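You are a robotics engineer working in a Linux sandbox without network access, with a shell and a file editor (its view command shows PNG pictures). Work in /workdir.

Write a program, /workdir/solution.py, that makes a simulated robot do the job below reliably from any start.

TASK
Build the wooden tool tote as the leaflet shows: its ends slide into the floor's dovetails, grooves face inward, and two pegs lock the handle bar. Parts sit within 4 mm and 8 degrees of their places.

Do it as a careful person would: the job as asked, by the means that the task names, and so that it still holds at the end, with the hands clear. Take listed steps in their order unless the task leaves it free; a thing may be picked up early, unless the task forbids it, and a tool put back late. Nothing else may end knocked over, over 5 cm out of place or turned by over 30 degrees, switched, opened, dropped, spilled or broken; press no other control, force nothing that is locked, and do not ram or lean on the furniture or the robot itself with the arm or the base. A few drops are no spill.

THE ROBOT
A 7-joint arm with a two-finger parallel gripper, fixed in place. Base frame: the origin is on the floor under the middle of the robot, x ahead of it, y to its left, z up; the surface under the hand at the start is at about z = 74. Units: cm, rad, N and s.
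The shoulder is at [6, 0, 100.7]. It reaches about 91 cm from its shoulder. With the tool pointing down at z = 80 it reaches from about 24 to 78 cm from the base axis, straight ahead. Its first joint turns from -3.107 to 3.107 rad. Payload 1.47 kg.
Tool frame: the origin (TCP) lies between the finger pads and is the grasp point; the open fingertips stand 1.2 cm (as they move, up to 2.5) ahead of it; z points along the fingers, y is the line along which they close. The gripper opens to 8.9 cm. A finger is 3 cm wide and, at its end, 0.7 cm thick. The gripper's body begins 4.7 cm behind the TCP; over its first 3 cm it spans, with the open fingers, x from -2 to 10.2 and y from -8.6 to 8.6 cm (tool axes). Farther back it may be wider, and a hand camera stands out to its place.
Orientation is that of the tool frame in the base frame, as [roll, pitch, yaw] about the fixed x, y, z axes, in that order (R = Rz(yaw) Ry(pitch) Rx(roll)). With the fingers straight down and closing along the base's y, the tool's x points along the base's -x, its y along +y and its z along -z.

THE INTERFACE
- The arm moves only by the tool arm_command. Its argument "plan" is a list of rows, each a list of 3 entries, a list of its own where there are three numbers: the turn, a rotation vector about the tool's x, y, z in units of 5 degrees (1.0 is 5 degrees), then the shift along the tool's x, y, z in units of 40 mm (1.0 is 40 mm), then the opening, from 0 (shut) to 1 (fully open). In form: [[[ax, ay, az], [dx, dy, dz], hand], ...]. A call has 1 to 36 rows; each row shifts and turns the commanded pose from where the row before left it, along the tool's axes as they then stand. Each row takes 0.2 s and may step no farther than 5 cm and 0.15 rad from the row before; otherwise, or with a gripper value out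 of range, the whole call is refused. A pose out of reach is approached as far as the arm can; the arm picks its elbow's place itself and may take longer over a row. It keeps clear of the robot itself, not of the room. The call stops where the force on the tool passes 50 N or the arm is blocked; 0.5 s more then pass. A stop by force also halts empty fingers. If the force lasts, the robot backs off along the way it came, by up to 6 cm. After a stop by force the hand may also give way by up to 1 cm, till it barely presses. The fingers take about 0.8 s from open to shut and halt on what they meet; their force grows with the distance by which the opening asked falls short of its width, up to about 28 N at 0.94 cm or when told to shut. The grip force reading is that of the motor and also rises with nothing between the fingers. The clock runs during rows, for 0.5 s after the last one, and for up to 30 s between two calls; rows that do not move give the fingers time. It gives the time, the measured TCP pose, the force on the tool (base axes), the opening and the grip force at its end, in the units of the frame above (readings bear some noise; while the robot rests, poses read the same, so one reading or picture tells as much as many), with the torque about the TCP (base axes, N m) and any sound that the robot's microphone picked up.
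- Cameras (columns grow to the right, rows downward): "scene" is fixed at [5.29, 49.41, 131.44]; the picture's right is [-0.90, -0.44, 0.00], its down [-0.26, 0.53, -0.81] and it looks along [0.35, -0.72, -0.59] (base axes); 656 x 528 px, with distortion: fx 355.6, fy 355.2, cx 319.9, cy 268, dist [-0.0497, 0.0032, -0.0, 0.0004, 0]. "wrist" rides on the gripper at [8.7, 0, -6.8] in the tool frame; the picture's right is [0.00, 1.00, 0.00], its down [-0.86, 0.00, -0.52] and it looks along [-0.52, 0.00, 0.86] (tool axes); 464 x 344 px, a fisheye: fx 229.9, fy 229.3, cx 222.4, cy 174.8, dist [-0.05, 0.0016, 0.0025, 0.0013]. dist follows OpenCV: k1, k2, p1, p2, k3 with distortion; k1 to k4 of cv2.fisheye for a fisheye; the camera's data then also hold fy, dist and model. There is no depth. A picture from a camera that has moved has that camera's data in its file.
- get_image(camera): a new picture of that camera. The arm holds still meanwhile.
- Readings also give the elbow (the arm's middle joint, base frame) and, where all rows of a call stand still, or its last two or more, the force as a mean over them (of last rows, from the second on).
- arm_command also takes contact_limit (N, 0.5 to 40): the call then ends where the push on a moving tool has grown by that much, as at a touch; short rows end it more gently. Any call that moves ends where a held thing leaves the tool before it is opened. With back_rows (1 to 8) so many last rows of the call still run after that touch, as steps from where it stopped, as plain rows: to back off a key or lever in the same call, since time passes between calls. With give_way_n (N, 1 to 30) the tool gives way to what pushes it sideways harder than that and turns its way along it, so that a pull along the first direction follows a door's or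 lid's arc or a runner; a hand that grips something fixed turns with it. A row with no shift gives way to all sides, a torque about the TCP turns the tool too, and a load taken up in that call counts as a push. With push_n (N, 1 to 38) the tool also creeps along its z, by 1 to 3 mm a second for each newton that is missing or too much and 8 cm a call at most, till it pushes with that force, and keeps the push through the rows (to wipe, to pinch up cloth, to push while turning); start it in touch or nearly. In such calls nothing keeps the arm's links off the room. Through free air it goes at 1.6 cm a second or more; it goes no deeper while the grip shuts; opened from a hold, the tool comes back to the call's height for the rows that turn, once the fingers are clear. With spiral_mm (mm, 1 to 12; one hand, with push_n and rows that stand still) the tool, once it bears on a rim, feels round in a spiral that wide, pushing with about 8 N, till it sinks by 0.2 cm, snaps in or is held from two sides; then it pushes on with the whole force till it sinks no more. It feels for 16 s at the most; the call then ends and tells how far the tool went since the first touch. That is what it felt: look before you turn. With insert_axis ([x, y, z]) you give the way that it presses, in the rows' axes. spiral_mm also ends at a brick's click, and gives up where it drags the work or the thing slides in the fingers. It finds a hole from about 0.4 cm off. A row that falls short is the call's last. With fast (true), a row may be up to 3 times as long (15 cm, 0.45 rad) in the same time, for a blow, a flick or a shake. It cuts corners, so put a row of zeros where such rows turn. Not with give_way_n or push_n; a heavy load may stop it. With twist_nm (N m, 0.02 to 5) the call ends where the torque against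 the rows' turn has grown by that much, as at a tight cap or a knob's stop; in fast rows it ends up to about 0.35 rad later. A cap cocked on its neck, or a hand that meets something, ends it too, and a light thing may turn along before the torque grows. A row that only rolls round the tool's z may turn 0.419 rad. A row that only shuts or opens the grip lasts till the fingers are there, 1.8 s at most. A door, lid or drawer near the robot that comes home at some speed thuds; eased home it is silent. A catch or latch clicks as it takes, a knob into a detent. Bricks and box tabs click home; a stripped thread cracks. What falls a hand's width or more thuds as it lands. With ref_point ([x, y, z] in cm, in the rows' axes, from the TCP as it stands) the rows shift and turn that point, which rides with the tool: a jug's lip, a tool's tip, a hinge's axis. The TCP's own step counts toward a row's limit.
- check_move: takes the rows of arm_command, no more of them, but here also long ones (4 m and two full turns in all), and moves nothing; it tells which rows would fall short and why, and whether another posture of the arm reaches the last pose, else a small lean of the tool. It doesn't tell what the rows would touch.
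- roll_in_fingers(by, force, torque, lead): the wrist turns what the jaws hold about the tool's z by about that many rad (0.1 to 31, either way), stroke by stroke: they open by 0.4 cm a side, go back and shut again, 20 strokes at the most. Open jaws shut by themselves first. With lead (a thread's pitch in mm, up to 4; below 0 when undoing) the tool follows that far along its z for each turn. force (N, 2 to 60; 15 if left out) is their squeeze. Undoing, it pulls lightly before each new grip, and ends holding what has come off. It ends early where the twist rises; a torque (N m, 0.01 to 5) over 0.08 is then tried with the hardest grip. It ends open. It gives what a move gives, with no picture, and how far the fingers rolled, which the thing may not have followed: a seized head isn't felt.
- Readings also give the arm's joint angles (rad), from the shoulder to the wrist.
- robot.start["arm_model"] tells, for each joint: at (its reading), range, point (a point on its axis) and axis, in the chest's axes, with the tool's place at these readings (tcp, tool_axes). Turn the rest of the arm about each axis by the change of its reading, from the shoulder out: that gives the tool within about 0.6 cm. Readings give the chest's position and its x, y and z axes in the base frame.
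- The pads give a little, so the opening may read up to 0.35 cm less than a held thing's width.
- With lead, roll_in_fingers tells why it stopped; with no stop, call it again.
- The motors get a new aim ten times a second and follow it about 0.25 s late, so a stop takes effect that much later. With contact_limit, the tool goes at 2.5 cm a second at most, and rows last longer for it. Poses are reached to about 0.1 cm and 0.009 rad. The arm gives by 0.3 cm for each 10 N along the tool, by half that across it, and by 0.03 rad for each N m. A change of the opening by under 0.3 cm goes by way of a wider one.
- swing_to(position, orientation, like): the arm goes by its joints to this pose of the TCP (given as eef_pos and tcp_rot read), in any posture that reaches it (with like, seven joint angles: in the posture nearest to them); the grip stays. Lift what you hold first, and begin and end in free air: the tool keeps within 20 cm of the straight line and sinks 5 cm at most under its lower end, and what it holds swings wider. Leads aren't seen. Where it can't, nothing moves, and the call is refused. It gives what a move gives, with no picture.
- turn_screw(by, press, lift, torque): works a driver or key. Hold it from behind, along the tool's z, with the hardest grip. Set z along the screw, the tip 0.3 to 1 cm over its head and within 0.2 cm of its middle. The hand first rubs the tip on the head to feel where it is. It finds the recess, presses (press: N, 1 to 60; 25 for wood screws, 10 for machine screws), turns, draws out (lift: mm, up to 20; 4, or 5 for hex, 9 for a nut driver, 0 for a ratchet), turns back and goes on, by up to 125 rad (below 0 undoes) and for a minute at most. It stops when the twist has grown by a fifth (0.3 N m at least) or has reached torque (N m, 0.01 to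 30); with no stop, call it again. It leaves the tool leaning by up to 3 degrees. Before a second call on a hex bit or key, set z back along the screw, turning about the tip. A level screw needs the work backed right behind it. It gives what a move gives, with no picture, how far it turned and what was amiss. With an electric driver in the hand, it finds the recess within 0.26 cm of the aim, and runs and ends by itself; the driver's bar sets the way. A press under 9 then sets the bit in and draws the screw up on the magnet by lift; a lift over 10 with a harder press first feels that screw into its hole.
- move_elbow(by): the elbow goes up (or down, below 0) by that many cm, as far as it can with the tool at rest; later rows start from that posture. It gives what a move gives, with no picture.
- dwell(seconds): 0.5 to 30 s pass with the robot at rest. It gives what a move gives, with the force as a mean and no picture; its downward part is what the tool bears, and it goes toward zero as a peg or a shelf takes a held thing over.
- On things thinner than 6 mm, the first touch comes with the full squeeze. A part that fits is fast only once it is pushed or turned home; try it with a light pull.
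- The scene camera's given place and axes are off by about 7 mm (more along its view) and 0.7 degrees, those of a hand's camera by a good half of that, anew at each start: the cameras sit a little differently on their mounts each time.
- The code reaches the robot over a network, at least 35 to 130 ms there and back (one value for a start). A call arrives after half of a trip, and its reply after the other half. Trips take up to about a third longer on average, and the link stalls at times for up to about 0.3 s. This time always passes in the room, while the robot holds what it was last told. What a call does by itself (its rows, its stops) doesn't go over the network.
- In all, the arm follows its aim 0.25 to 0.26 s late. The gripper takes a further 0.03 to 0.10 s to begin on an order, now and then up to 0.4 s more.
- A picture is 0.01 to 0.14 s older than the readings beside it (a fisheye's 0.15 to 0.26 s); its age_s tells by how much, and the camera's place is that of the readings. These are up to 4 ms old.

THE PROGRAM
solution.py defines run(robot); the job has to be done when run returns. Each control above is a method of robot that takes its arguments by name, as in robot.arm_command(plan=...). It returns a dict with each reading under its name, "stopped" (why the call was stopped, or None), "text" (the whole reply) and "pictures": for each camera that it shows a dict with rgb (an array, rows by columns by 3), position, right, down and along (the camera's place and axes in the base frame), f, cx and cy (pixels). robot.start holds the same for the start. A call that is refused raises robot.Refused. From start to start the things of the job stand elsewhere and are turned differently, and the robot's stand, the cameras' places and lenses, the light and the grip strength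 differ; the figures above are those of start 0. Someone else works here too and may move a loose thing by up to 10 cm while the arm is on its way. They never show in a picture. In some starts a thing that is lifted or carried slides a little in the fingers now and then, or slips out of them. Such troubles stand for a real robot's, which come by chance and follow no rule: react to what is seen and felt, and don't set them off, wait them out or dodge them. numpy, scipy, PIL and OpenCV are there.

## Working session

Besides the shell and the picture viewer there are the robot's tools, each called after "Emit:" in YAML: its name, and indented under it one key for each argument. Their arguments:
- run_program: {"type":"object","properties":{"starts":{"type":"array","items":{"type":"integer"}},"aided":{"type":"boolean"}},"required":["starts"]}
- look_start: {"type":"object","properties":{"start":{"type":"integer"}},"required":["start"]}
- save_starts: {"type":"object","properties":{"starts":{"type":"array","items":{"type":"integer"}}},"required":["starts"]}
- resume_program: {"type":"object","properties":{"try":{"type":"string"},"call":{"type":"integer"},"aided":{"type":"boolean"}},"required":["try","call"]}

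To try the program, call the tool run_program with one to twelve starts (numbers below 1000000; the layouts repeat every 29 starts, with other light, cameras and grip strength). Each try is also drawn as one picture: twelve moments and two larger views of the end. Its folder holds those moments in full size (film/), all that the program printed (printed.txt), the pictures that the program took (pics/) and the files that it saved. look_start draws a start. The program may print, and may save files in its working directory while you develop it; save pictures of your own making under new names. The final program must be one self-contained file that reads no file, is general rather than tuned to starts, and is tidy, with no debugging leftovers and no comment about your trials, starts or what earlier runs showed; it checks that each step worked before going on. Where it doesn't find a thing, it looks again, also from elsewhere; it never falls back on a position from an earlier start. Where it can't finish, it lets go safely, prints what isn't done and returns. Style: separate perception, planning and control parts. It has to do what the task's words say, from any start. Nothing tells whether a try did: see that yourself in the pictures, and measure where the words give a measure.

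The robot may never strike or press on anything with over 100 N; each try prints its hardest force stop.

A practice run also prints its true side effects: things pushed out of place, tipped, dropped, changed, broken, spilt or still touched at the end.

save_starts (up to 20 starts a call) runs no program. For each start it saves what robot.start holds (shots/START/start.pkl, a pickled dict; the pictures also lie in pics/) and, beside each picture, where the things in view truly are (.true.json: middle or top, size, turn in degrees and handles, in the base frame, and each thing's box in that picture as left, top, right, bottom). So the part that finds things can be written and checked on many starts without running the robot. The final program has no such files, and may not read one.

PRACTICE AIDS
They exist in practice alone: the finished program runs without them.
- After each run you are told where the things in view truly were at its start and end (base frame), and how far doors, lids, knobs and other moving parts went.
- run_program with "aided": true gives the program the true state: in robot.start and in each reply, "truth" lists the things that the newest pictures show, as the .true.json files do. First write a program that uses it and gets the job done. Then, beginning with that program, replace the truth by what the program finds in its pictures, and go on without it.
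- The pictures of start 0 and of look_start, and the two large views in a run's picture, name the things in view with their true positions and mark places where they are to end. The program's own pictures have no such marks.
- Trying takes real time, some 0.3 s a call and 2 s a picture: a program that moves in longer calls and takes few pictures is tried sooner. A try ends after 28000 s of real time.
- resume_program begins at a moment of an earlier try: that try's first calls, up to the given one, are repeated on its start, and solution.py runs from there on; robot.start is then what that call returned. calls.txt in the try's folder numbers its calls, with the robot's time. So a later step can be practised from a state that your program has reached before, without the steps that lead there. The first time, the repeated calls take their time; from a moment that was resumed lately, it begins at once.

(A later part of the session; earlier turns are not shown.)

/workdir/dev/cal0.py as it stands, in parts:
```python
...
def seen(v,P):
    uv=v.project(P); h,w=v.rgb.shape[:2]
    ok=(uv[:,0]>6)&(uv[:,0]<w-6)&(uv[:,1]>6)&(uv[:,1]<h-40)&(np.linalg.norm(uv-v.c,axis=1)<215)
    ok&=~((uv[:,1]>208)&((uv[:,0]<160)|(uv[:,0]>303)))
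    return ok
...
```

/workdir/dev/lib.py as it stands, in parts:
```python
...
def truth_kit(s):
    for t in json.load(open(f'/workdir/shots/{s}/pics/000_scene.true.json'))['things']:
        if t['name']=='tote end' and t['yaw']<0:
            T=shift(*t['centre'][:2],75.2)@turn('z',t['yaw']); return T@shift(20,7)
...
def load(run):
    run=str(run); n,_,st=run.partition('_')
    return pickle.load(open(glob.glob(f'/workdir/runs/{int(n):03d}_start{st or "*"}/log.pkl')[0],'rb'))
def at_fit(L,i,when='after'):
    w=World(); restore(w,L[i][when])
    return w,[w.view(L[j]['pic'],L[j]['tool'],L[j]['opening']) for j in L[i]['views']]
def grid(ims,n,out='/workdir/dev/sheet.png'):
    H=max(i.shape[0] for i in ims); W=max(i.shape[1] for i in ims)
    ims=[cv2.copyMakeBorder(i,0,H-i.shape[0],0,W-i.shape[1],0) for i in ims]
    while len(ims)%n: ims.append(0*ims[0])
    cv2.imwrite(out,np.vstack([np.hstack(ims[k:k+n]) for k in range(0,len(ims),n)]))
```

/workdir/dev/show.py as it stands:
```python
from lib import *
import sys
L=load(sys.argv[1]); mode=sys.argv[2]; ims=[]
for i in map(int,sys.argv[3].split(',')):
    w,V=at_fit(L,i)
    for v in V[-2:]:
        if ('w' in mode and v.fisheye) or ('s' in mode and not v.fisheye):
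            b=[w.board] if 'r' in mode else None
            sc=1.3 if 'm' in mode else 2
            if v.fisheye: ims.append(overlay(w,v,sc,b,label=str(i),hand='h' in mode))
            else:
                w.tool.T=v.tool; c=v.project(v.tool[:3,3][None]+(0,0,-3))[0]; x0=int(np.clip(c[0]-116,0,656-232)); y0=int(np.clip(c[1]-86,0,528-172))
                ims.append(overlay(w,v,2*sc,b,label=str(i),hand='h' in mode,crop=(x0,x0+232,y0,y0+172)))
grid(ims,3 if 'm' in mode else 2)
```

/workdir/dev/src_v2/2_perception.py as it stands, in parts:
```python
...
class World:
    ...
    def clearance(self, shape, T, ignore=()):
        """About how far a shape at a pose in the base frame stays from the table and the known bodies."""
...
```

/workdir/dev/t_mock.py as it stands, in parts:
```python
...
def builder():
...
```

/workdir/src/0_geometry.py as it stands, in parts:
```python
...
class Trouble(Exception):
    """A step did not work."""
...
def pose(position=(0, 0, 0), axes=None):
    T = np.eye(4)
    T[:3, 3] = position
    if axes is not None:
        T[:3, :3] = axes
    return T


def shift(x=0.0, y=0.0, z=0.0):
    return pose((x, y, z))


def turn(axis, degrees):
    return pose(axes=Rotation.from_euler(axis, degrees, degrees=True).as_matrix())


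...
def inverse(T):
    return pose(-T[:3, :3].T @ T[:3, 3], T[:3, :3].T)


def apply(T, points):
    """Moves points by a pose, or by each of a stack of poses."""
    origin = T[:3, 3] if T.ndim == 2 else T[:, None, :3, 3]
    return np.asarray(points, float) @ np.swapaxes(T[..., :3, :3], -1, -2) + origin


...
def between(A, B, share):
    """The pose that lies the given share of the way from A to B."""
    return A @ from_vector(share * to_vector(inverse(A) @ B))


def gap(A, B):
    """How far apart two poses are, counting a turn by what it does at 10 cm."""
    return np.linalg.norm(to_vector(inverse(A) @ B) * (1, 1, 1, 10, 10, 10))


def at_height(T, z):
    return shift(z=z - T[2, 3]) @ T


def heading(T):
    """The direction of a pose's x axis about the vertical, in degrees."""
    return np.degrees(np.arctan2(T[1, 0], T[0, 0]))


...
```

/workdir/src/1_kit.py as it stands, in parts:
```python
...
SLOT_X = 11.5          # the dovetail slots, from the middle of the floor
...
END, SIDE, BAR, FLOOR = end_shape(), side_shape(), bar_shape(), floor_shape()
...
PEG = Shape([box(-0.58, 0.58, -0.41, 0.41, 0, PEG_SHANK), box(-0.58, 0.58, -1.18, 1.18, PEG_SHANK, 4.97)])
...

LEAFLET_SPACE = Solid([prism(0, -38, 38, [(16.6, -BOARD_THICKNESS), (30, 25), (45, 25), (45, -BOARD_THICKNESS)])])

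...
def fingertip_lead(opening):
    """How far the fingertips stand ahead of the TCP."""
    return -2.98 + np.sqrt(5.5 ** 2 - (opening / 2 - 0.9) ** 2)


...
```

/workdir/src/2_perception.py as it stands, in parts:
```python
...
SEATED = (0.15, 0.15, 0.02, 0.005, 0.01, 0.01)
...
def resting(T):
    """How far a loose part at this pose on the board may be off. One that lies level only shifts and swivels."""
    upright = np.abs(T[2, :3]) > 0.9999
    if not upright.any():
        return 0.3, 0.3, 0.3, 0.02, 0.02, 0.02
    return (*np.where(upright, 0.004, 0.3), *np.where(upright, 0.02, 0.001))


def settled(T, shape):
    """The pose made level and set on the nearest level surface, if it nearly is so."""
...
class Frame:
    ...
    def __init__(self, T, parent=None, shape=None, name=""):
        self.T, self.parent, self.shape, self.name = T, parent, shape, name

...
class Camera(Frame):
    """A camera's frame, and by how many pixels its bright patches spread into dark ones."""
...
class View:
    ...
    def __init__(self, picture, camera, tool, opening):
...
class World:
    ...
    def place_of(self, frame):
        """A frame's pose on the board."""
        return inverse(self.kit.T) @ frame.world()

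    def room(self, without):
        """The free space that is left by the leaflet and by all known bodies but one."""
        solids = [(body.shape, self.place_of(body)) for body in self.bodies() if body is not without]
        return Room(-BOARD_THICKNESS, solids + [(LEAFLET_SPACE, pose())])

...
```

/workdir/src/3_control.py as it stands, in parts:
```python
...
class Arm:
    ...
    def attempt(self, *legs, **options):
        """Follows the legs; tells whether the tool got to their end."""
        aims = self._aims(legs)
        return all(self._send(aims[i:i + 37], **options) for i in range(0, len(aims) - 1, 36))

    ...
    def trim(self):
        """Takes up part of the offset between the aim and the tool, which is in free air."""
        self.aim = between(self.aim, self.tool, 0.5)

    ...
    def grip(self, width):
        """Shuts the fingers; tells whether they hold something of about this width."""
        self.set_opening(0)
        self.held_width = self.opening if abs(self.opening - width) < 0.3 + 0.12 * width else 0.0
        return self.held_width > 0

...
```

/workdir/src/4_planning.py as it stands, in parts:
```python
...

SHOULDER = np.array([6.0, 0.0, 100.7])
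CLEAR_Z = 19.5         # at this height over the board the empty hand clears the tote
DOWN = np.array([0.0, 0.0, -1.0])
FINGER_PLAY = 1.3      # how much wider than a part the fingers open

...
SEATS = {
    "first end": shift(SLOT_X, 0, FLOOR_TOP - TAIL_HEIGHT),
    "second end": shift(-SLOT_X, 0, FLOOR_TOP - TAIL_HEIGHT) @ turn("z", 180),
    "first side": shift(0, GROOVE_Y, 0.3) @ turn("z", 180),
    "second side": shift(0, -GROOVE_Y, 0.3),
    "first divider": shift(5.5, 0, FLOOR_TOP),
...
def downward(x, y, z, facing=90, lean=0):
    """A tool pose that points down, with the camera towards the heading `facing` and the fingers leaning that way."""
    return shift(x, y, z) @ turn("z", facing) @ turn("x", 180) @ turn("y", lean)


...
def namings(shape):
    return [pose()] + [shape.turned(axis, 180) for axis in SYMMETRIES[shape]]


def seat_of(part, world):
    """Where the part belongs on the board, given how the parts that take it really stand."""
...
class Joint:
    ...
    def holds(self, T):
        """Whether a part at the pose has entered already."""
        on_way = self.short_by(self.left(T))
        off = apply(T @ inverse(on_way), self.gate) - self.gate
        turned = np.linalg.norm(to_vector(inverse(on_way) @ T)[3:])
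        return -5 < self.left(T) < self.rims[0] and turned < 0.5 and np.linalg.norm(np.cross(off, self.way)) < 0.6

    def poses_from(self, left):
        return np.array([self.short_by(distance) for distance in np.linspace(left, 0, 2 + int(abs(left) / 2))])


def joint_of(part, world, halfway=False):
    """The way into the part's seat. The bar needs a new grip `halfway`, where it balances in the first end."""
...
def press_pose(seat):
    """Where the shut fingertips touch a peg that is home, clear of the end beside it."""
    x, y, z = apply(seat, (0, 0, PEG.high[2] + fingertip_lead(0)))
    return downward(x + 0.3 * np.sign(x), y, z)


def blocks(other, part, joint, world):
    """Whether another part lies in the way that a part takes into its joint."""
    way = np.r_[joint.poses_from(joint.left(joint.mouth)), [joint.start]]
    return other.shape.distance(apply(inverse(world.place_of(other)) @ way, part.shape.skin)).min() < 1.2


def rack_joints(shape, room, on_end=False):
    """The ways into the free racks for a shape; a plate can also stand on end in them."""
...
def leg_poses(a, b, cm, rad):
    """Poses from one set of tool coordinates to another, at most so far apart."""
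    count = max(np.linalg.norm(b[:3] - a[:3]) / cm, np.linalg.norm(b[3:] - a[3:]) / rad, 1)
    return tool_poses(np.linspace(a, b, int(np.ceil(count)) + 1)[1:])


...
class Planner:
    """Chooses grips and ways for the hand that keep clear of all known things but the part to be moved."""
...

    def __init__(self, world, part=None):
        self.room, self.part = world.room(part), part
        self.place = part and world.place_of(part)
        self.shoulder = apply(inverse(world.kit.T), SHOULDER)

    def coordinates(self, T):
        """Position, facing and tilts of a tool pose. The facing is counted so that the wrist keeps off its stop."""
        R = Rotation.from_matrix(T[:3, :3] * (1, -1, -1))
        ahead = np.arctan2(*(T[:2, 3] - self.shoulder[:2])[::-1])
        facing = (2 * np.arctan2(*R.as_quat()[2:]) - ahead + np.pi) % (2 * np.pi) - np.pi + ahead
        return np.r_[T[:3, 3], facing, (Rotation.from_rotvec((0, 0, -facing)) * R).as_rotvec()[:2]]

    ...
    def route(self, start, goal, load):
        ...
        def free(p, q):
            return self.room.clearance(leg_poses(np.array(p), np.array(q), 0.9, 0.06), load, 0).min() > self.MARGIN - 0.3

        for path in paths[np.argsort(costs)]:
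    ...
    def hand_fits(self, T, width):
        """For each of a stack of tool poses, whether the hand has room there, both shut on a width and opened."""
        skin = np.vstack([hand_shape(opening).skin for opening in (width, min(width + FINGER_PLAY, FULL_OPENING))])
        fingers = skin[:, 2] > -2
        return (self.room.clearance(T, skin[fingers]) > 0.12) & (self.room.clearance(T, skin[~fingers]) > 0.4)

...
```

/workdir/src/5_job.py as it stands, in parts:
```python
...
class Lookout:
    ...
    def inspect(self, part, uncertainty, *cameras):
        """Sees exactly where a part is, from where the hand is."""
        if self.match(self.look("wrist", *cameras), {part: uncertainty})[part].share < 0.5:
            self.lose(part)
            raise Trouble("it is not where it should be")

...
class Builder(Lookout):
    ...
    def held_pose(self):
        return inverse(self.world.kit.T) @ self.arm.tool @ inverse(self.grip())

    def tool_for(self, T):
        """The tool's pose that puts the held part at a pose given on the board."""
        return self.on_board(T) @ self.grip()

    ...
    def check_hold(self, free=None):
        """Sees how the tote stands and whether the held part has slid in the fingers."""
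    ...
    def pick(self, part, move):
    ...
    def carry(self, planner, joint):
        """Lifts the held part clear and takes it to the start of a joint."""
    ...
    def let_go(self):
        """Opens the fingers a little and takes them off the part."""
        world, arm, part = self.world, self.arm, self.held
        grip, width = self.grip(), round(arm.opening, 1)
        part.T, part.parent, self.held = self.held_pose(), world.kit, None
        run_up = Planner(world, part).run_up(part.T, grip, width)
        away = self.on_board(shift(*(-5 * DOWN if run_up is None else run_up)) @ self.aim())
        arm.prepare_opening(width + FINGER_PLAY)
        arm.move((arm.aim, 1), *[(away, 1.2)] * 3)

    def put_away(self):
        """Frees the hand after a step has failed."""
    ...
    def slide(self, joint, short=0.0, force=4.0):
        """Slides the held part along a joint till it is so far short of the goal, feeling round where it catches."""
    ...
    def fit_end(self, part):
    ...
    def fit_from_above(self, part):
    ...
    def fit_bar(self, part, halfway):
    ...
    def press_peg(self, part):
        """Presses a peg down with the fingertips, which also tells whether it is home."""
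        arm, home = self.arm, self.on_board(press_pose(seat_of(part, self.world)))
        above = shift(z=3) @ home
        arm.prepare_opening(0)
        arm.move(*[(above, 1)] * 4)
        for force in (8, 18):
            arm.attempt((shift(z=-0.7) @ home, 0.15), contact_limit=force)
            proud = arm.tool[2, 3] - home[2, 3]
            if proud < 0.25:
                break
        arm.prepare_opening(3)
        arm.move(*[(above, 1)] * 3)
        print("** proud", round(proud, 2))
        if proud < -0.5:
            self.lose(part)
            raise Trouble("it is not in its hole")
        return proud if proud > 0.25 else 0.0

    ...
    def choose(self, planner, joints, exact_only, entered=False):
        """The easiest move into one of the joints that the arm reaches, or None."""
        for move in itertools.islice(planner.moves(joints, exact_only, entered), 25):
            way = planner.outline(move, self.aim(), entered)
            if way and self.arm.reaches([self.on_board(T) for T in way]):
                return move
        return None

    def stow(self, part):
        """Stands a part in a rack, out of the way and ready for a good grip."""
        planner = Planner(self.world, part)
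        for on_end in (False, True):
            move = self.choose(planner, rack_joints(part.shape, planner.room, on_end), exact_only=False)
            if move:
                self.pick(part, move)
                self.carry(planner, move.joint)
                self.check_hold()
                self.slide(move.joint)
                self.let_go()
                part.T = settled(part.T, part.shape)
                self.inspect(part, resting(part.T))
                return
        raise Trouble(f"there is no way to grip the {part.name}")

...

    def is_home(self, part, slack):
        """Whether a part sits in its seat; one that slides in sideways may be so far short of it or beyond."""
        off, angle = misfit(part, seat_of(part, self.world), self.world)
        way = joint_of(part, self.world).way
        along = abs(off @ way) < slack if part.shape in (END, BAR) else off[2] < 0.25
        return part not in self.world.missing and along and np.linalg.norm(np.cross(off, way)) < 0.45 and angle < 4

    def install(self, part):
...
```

```bash
cd /workdir/dev; cat > t_leaf.py <<'EOF'
from lib import *
for s in range(29):
    K=truth_kit(s); seen=set()
    for f in glob.glob(f'/workdir/shots/{s}/pics/*.true.json'):
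        for t in json.load(open(f))['things']:
            if ('leaflet' in t['name'] or 'bar' in t['name']) and t['name'] not in seen:
                seen.add(t['name']); c=apply(inverse(K),t['centre'])
                if 'leaf' in t['name'] or c[2]<2: print(s,t['name'],c.round(1),t['size'],round(t['yaw']-heading(K),1),t['tilt'],t['foot_top_z'])
d=pickle.load(open('../shots/0/start.pkl','rb')); print(d['arm_model'])
EOF
python3 t_leaf.py; python3 show.py 18_16 w 2,4,6 
```

```text
2 tote leaflet [-8.5 30.3 12.1] [42.0, 19.3, 26.5] -10.0 0 [74.0, 100.5]
3 tote leaflet [ 3.8 30.  12.1] [42.0, 19.3, 26.5] -3.0 0 [74.0, 100.5]
5 tote leaflet [-7.8 27.1 12.1] [42.0, 19.3, 26.5] -1.0 0 [74.0, 100.5]
6 tote leaflet [-5.9 26.7 12.1] [42.0, 19.3, 26.5] -1.0 0 [74.0, 100.5]
8 tote leaflet [ 5.8 30.6 12.1] [42.0, 19.3, 26.5] -0.0 0 [74.0, 100.5]
12 oak handle bar [ -0.8 -13.3   1. ] [30.6, 2.0, 2.0] 16.0 0 [75.2, 77.2]
15 tote leaflet [ 1.6 30.6 12.1] [42.0, 19.3, 26.5] 2.0 0 [74.0, 100.5]
16 oak handle bar [10.6 14.8  1. ] [30.6, 2.0, 2.0] 180.0 0 [75.2, 77.2]
18 tote leaflet [ 8.1 28.3 12.1] [42.0, 19.3, 26.5] 2.0 0 [74.0, 100.5]
19 oak handle bar [17.4 14.7  1. ] [30.6, 2.0, 2.0] -1.0 0 [75.2, 77.2]
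19 tote leaflet [ 1.8 30.9 12.1] [42.0, 19.3, 26.5] 0.0 0 [74.0, 100.5]
20 oak handle bar [ -0.9 -12.5   1. ] [30.6, 2.0, 2.0] 11.0 0 [75.2, 77.2]
21 tote leaflet [-5.4 30.8 12.1] [42.0, 19.3, 26.5] 3.0 0 [74.0, 100.5]
25 tote leaflet [ 1.1 30.3 12.1] [42.0, 19.3, 26.5] -6.0 0 [74.0, 100.5]
26 tote leaflet [-6.2 27.4 12.1] [42.0, 19.3, 26.5] 2.0 0 [74.0, 100.5]
{'at': [1.07896, -0.57718, -0.48398, 2.28446, -0.26128, 1.38632, -2.42897], 'range': [[-3.05433, 3.05433], [-2.02458, 2.05949], [-3.05433, 3.05433], [-0.05236, 3.15905], [-3.05433, 3.05433], [-1.65806, 3.10669], [-3.05433, 3.05433]], 'point': [[6.0, 0.0, 0.0], [6.0, 0.0, 0.0], [-1.55, -14.09, 24.55], [2.44, -11.81, 27.09], [30.26, 9.6, 28.16], [30.26, 9.6, 28.16], [36.01, 14.57, 18.46]], 'axis': [[0.0, 0.0, 1.0], [-0.8815, 0.4722, 0.0], [-0.2577, -0.4809, 0.838], [-0.5961, 0.7617, 0.2539], [0.7435, 0.643, -0.1836], [-0.6542, 0.7564, 0.0], [0.0, -0.0001, -1.0]], 'slides': [False, False, False, False, False, False, False], 'tcp': [36.0, 14.57, 3.48], 'tool_axes': [[-1.0, -0.0005, 0.0], [-0.0005, 1.0, -0.0001], [0.0, -0.0001, -1.0]]}Traceback (most recent call last):
  File "/workdir/dev/show.py", line 5, in <module>
    w,V=at_fit(L,i)
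        ~~~~~~^^^^^
  File "/workdir/dev/lib.py", line 34, in at_fit
    w=World(); restore(w,L[i][when])
                         ~~~~^^^^^^
KeyError: 'after'
```

```bash
cd /workdir/dev; grep "fit#" ../runs/018_start16/out.txt | head -9 | cut -c1-60 | tr '\n' ' '; cat > t_v.py <<'EOF'
from lib import *
ims=[]
for run in sys.argv[1:] if (sys:=__import__('sys')) else 0:
    L=load(run); i=max(k for k,e in enumerate(L[:24]) if e['kind']=='fit' and len(e['views'])==7); w,V=at_fit(L,i)
    for v in (V[1],V[4]): ims.append(cv2.resize(v.rgb[...,::-1].astype(np.uint8),None,fx=1.2,fy=1.2))
    s=[e for e in L if e['kind']=='view' and e['pic']['model']!='fisheye'][0]; ims.append(cv2.resize(s['pic']['rgb'][...,::-1],(556,413)))
grid(ims,3)
EOF
python3 t_v.py 18_16 18_2
```

```text
      fit#1 build kit[ -0.31  -0.56   0.04 |   1    4  -14]        fit#3 find_board kit[  0.48   0.20  -0.15 |  -1   -4         fit#5 find_board kit[  0.14  -0.42  -0.02 |  -0   -2         fit#7 find_board kit[ -0.36   0.34  -0.11 |   1    2         fit#9 find_board kit[ -0.01  -0.02  -0.09 |  -0   -0         fit#11 find_board kit[  0.04  -0.02   0.28 |  -2   -0        fit#13 find_board kit[  0.00   0.00  -0.00 |   0    0        fit#15 find_board kit[ -0.00  -0.00  -0.00 |   0    1        fit#16 find_board kit[ -0.00   0.01   0.00 |   0   -0  
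```

View /workdir/dev/sheet.png

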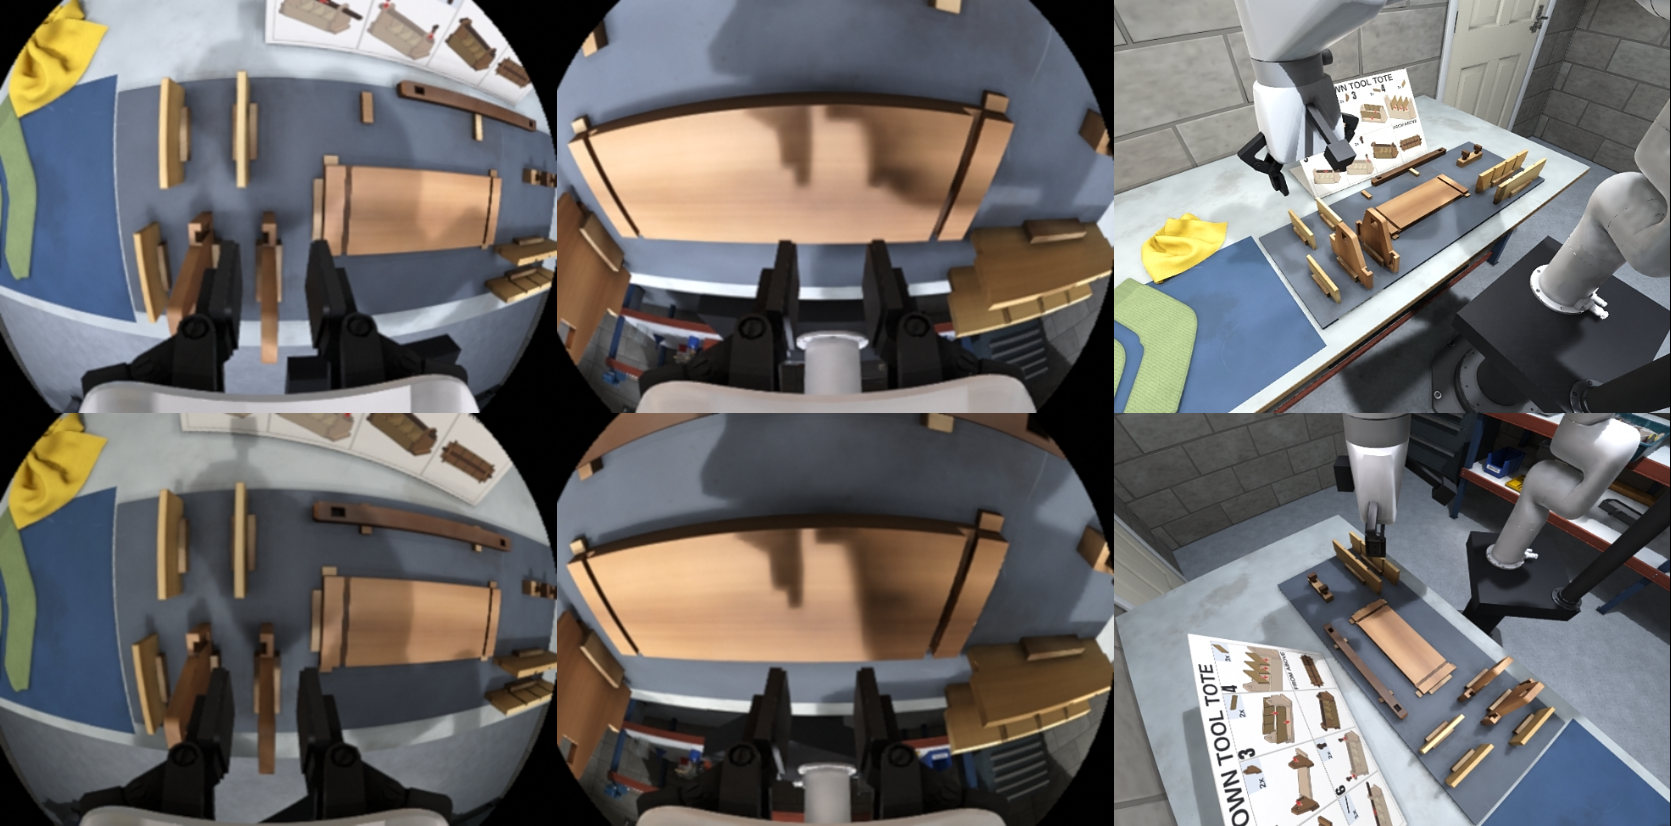

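```bash
cd /workdir; python3 - <<'EOF'
p='src/2_perception.py'; s=open(p).read()
s=s.replace('''    def room(self, without):
        """The free space that is left by the leaflet and by all known bodies but one."""''','''    def room(self, without, leeway=0.0):
        """The free space that is left by all known bodies but one and by the leaflet, set back by the leeway."""''')
s=s.replace("[(LEAFLET_SPACE, pose())]","[(LEAFLET_SPACE, shift(y=leeway))]")
open(p,'w').write(s)

p='src/1_kit.py'; s=open(p).read()
s=s.replace('''LEAFLET_SPACE = ''','''# Where the leaflet may stand, if it is right behind the board.
LEAFLET_SPACE = ''')
open(p,'w').write(s)

p='src/3_control.py'; s=open(p).read()
s=s.replace('''        """Takes up part of the offset between the aim and the tool, which is in free air."""
        self.aim = between(self.aim, self.tool, 0.5)''','''        """Takes up the offset between the aim and the tool, which is in free air, but for the joints' backlash."""
        self.aim = between(self.aim, self.tool, 1 - 0.1 / max(gap(self.aim, self.tool), 0.2))''')
open(p,'w').write(s)

p='src/4_planning.py'; s=open(p).read()
s=s.replace('''SHOULDER = np.array([6.0, 0.0, 100.7])
''','''SHOULDER = np.array([6.0, 0.0, 100.7])
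ARM_LENGTH = 64.9      # from the shoulder to the wrist, stretched out
WRIST_OFFSET = (24.7, 7.6)    # from the TCP to the wrist, along the tool and across it
''')
s=s.replace('''    def __init__(self, world, part=None):
        self.room, self.part = world.room(part), part''','''    def __init__(self, world, part=None, leeway=0.0):
        self.room, self.part = world.room(part, leeway), part''')
s=s.replace('''    def coordinates(self, T):''','''    def in_reach(self, T):
        """For each of a stack of tool poses, whether the arm is long enough for it."""
        back = T[:, :3, 3] - WRIST_OFFSET[0] * T[:, :3, 2] - self.shoulder
        along = (back * T[:, :3, 2]).sum(1)
        across = np.linalg.norm(np.cross(back, T[:, :3, 2]), axis=1)
        return np.hypot(along, across - WRIST_OFFSET[1]) < ARM_LENGTH - 1

    def coordinates(self, T):''')
s=s.replace('''            return self.room.clearance(leg_poses(np.array(p), np.array(q), 0.9, 0.06), load, 0).min() > self.MARGIN - 0.3
''','''            leg = leg_poses(np.array(p), np.array(q), 0.9, 0.06)
            return self.in_reach(leg).all() and self.room.clearance(leg, load, 0).min() > self.MARGIN - 0.3
''')
s=s.replace('''        return (self.room.clearance(T, skin[fingers]) > 0.12) & (self.room.clearance(T, skin[~fingers]) > 0.4)''','''        return (self.room.clearance(T, skin[fingers]) > 0.12) & (self.room.clearance(T, skin[~fingers]) > 0.4) & self.in_reach(T)''')
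s=s.replace('''    x, y, z = apply(seat, (0, 0, PEG.high[2] + fingertip_lead(0)))''','''    x, y, z = apply(seat, (0, 0, PEG.high[2] + 0.1 + fingertip_lead(0)))''')
open(p,'w').write(s)

p='src/5_job.py'; s=open(p).read()
s=s.replace("if proud < 0.25:","if proud < 0.35:").replace("return proud if proud > 0.25 else 0.0","return proud if proud > 0.35 else 0.0").replace("if proud < -0.5:","if proud < -0.45:")
s=s.replace('''        arm.move((arm.aim, 1), *[(away, 1.2)] * 3)
''','''        arm.move((arm.aim, 1), *[(away, 1.2)] * 3)
        arm.trim()
''')
a=s.index("    def stow(self"); b=s.index("    def is_home")
s=s[:a]+'''    def plan(self, part, joint=None, entered=False):
        """A planner and its move: into the joint if a grip allows it, or else into a rack for a new grip.

        Where the hand has no room, the leaflet is taken to stand a little farther back.
        """
        for leeway in (0, 1, 2, 3):
            planner = Planner(self.world, part, leeway)
            move = joint and self.choose(planner, [joint], True, entered)
            for on_end in (False, True):
                racks = [rack for rack in rack_joints(part.shape, planner.room, on_end) if not planner.is_in(rack)]
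                move = move or (not entered and self.choose(planner, racks, False))
            if move:
                return planner, move
        raise Trouble(f"there is no way to grip the {part.name}")

    def stow(self, part, planner, move):
        """Stands a part in a rack, out of the way and ready for a good grip."""
        self.pick(part, move)
        self.carry(planner, move.joint)
        self.check_hold()
        self.slide(move.joint)
        self.let_go()
        part.T = settled(part.T, part.shape)
        self.inspect(part, resting(part.T))

    def join(self, part, halfway, retreat, entered):
        """Fits the held part and lets it go. If that fails, draws it back."""
        try:
            if part.shape is BAR:
                self.fit_bar(part, halfway)
            elif part.shape is END:
                self.fit_end(part)
            else:
                self.fit_from_above(part)
        except Slipped:
            raise
        except Trouble:
            if not self.arm.attempt(*[(self.tool_for(T), 0.3) for T in retreat], contact_limit=12) or entered:
                self.let_go()
            raise
        self.let_go()
        proud = self.press_peg(part) if part.shape is PEG else 0.0
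        seat = shift(z=proud) @ seat_of(part, self.world)
        part.T = at_height(part.T, seat[2, 3]) if part.shape in (END, BAR) else seat
        self.inspect(part, SEATED, "scene")

    def advance(self, part):
        """Makes the next move that brings a part nearer to its seat."""
        world = self.world
        left = joint_of(part, world).depth_of(part.shape, world.place_of(part))
        entered = left is not None
        halfway = part.shape is BAR and not (entered and left < SLOT_X + 1.5)
        joint = joint_of(part, world, halfway)
        for other in world.parts.values():
            if other not in (part, *self.built, *world.missing) and not entered and blocks(other, part, joint, world):
                return self.stow(other, *self.plan(other))
        planner, move = self.plan(part, joint, entered)
        if move.joint is not joint:
            return self.stow(part, planner, move)
        self.pick(part, move)
        if not entered:
            self.carry(planner, joint)
        self.join(part, halfway, [self.held_pose()] if entered else [joint.mouth, joint.start], entered)

'''+s[b:]
s=s.replace("not planner.is_in(rack)","rack.depth_of(part.shape, planner.place) is None").replace("depth_of","left_for")
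open(p,'w').write(s)
p='src/4_planning.py'; s=open(p).read()
s=s.replace('''    def poses_from(self, left):''','''    def left_for(self, shape, T):
        """How far a part at the pose has still to go, however its frame is named; None if it has not entered."""
        return next((self.left(T @ naming) for naming in namings(shape) if self.holds(T @ naming)), None)

    def poses_from(self, left):''')
open(p,'w').write(s)
EOF
cat > dev/t_rec.py <<'EOF'
from t_mock import *
def scenario(name,T,layout=5,others={}):
    R,B=builder(); w=B.world; w.kit.T=truth_kit(layout); B.arm.aim=B.arm.tool=R.T=w.kit.T@downward(0,0,22)
    w.scene_camera=Camera(pose())
    B.press_peg=lambda p:0.0; B.take_stock=lambda p:None
    for n in SEATS:
        if n==name: break
        p=w.parts[n]; p.T=SEATS[n]; p.parent=w.floor; B.built.add(p)
    for n,U in others.items(): w.parts[n].T=U
    p=w.parts[name]
    if T is not None: p.T=T
    B.ROUNDS=4
    try: B.install(p); return True
    except Trouble as e: print('FAILED',e); return False
def flat(shape,x,y,yaw,axis,ang=90,z=0):
    T=shift(x,y,0)@turn('z',yaw)@turn(axis,ang)@shift(*-shape.middle)
    return shift(z=z-apply(T,shape.corners)[:,2].min())@T
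if __name__=='__main__':
  import builtins; pr=print
  for l in (4,):
    print('--',l); scenario('second peg',None,l)
  for l,T in ((16,shift(10.63,14.8,1)@turn('z',180)),(19,shift(17.4,14.7,1)@turn('z',-1))):
    print('--',l); scenario('handle bar',T,l)
EOF
dev/mk.sh; cd dev; python3 t_rec.py | grep -v leans
```

```text
-- 4
0 second peg exact  w1.2 (31.0 6.0 6.5 f90 t0,0) -> (-12.8 -0.0 18.1 f90 t0,0) 0.5s
-- 16
0 handle bar exact  None 1.7s
0 handle bar stow  None 1.1s
0 handle bar stow  None 0.0s
0 handle bar exact  w2.0 (13.6 14.8 3.1 f-0 t-0,-0) -> (14.5 0.0 15.0 f-0 t-0,-0) 0.7s
44 handle bar exact entered w2.0 (3.5 0.0 14.0 f180 t0,0) -> (-8.0 0.0 14.2 f180 t0,0) 0.3s
-- 19
0 handle bar exact  None 1.6s
0 handle bar stow  None 1.1s
0 handle bar stow  None 0.0s
0 handle bar exact  w2.0 (20.4 14.6 2.9 f-1 t-0,-0) -> (14.5 -0.0 14.8 f0 t-0,-0) 0.7s
43 handle bar exact entered w2.0 (3.5 0.0 14.0 f180 t0,0) -> (-8.0 -0.0 14.2 f180 t-0,0) 0.3s
```

```bash
cd /workdir && ls && wc -l src/*.py && cat dev/mk.sh && cat dev/debug.py
```

```text
dev
pics
runs
shots
solution.py
src
start0
  215 src/0_geometry.py
  122 src/1_kit.py
  459 src/2_perception.py
  124 src/3_control.py
  379 src/4_planning.py
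  481 src/5_job.py
 1780 total
#!/bin/bash
cd /workdir
if [ "$1" = final ]; then cat src/[0-9]*.py > solution.py; else cat src/[0-9]*.py dev/debug.py $@ > solution.py; fi
python3 -m pyflakes solution.py 2>/dev/null; python3 -c "import ast;ast.parse(open('solution.py').read())"


# ---- development logging
import pickle, time, traceback, sys
np.set_printoptions(linewidth=200, suppress=True, precision=3)
LOG = []
def _fmt(v): return '[' + ' '.join('%6.2f' % x for x in v[:3]) + ' |' + ' '.join('%4.0f' % (x*1000) for x in v[3:]) + ']'
def _state(w):
    fr = dict(kit=w.kit, grip=w.grip, wc=w.wrist_camera, floor=w.floor, **w.parts)
    if w.scene_camera: fr['sc'] = w.scene_camera
    names = {id(f): k for k, f in fr.items()}; names[id(w.tool)] = 'tool'
    return dict(fr={k: (f.T.copy(), names.get(id(f.parent)), getattr(f, 'spread', 0)) for k, f in fr.items()}, missing=[m.name for m in w.missing])
_B = [None]
KNOWN = ('t', 'eef_pos', 'tcp_rot', 'ft_force', 'moment', 'width', 'finger_force', 'joint angles', 'stopped', 'text', 'pictures', 'elbow', 'chest position', 'chest axes', "joints allow a turn about the tool's z of")
class _Robot:
    def __init__(s, r): s._r = r; s.start = r.start; s.Refused = r.Refused; s.n = 0
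    def __getattr__(s, k):
        f = getattr(s._r, k)
        def g(**kw):
            s.n += 1
            r = f(**kw); b = _B[0]
            if k in ('arm_command', 'swing_to'):
                K = inverse(b.world.kit.T); fo = K[:3, :3] @ np.array(r['ft_force']); mo = K[:3, :3] @ np.array(r['moment'])
                fs = sys._getframe(1); names = []
                while fs and len(names) < 3:
                    if fs.f_code.co_name not in ('_send', 'attempt', 'move', '<genexpr>', 'g', 'h'): names.append(fs.f_code.co_name)
                    fs = fs.f_back
                o = {a: (np.round(v, 2).tolist() if not isinstance(v, bool) else v) for a, v in kw.items() if a not in ('plan', 'like', 'position', 'orientation')}
                A = b.arm.aim
                for row in kw.get('plan', []): A = A @ from_vector(np.r_[np.array(row[1]) * 4, np.array(row[0]) * np.radians(5)])
                Tm = pose(r['eef_pos'], Rotation.from_euler('xyz', r['tcp_rot']).as_matrix())
                e = np.r_[K[:3, :3] @ (Tm[:3, 3] - A[:3, 3]), K[:3, :3] @ to_vector(Tm @ inverse(A))[3:]]
                st = (r['stopped'] or '').replace('the force on the tool changed by as much as was asked', 'TOUCH').split(';')[0]
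                extra = {a: r[a] for a in r if a not in KNOWN and a != 'mean force' and not a.startswith('stopped in')}
                print('%3d %5.1f %-22s n%-2d at %s e%s F %s M %s w %.2f %s %s %s' % (s.n, r['t'], '<'.join(names[:2]), len(kw.get('plan', [])), np.round(apply(K, r['eef_pos']), 2), _fmt(e), np.round(fo, 1), np.round(mo, 2), r['width'], ' '.join('%s=%s' % (a[:2], v) for a, v in o.items()), st, extra or ''), '')
            return r
        return g
_view = World.view
def _v(self, picture, tool, opening):
    v = _view(self, picture, tool, opening); v.id = len(LOG)
    LOG.append(dict(kind='view', pic=picture, tool=tool, opening=opening, call=getattr(_B[0].arm.robot, 'n', 0))); return v
World.view = _v
_fit = World.fit
def _f(self, views, free, *a, **kw):
    before = _state(self); T0 = {f: f.T for f in free}
    s = _fit(self, views, free, *a, **kw)
    if sys._getframe(1).f_code.co_name in QUIET: return s
    LOG.append(dict(kind='fit', views=[v.id for v in views], before=before, after=_state(self)))
    b = _B[0]; self.tool.T = views[0].tool
    out = ['      fit#%d %s kit%s' % (len(LOG)-1, sys._getframe(2).f_code.co_name, _fmt(to_vector(inverse(T0.get(self.kit, self.kit.T)) @ self.kit.T)))]
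    if self.grip in free and max(free[self.grip]) > 0.3 and b.held:
        print('      slid', _fmt(to_vector(self.grip.T)), '%.2f' % s[b.held].share); return s
    if self.grip in free: out.append('grip' + _fmt(to_vector(self.grip.T)))
    for p in self.parts.values():
        if (p is b.held) or (p in free and len(views) < 3 and max(free[p]) > 0.07):
            P = inverse(self.floor.world()) @ p.world(); S = SEATS[p.name]
            if gap(P, RACKS[p.name][1]) < gap(P, S): S = RACKS[p.name][1]
            out.append('%s %s s%.2f' % (p.name, _fmt(np.r_[P[:3, 3] - S[:3, 3], to_vector(P @ inverse(S))[3:]]), s[p].share) + ' b%.0f' % s[p].balance)
    print(*out, 'floor s%.2f fit s%.2f' % (s[self.floor].share, s[self.fittings].share), *['LOW %s %.2f %.0f' % (p.name, *s[p]) for p in self.parts.values() if s[p].share < 0.6 and s[p].balance < -5])
    return s
QUIET = ('_tried',)
World.fit = _f
_run = run
_init = Builder.__init__
def _i(self, robot): _B[0] = self; _init(self, robot)
Builder.__init__ = _i
def run(robot):
    import builtins; out = open('out.txt', 'w'); real = sys.stdout; sys.stdout = out
    t0 = time.process_time()
    try: _run(_Robot(robot))
    except Exception: traceback.print_exc(file=sys.stdout)
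    w = _B[0].world
    print('kit', w.kit.T[:3, 3], heading(w.kit.T), 'mount', _fmt(to_vector(inverse(CAMERA_MOUNT) @ w.wrist_camera.T)), 'spread', w.wrist_camera.spread, w.scene_camera.spread, 'cpu', time.process_time() - t0)
    sys.stdout = real; out.close(); print(''.join(l[:130] + '\n' for l in open('out.txt').read().split('\n') if l.startswith(('Trouble', 'Giving', 'Not done', 'The tote', '** search')) or 'Error' in l))
    pickle.dump(LOG, open('log.pkl', 'wb'))

_srun = Search.run
def _s(self, likely):
    t = time.process_time(); before = _state(self.world); ok = _srun(self, likely); p = self.part
    LOG.append(dict(kind='fit', views=[v.id for v in self.views], before=before, after=_state(self.world), trail=self.trail, likely=likely, part=p.name))
    sup = _fit(self.world, self.views, {self.world.grip: HELD_FAST}, [p], (2,))[p]
    print('** search#%d' % (len(LOG) - 1), p.name, ok, 'mid', apply(p.T, p.shape.middle), 'up', p.T[2, :3], 'head %.0f s%.2f b%.0f  %.0fs' % (heading(p.T), *sup, time.process_time() - t))
    return ok
Search.run = _s
_choose = Builder.choose
def _c(self, planner, joints, exact_only, entered=False):
    t = time.process_time(); n = self.arm.robot.n; m = _choose(self, planner, joints, exact_only, entered)
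    def d(T): c = planner.coordinates(T); return '(%.1f %.1f %.1f f%.0f t%.0f,%.0f)' % (*c[:3], *np.degrees(c[3:]))
    print('** choose', planner.part.name, 'exact' if exact_only else 'stow', 'entered' if entered else '', m and 'w%.1f %s -> %s' % (m.width, d(planner.place @ m.naming @ m.grip), d(m.joint.goal @ m.grip)), 'checks %d %.1fs' % (self.arm.robot.n - n, time.process_time() - t))
    return m
Builder.choose = _c
```

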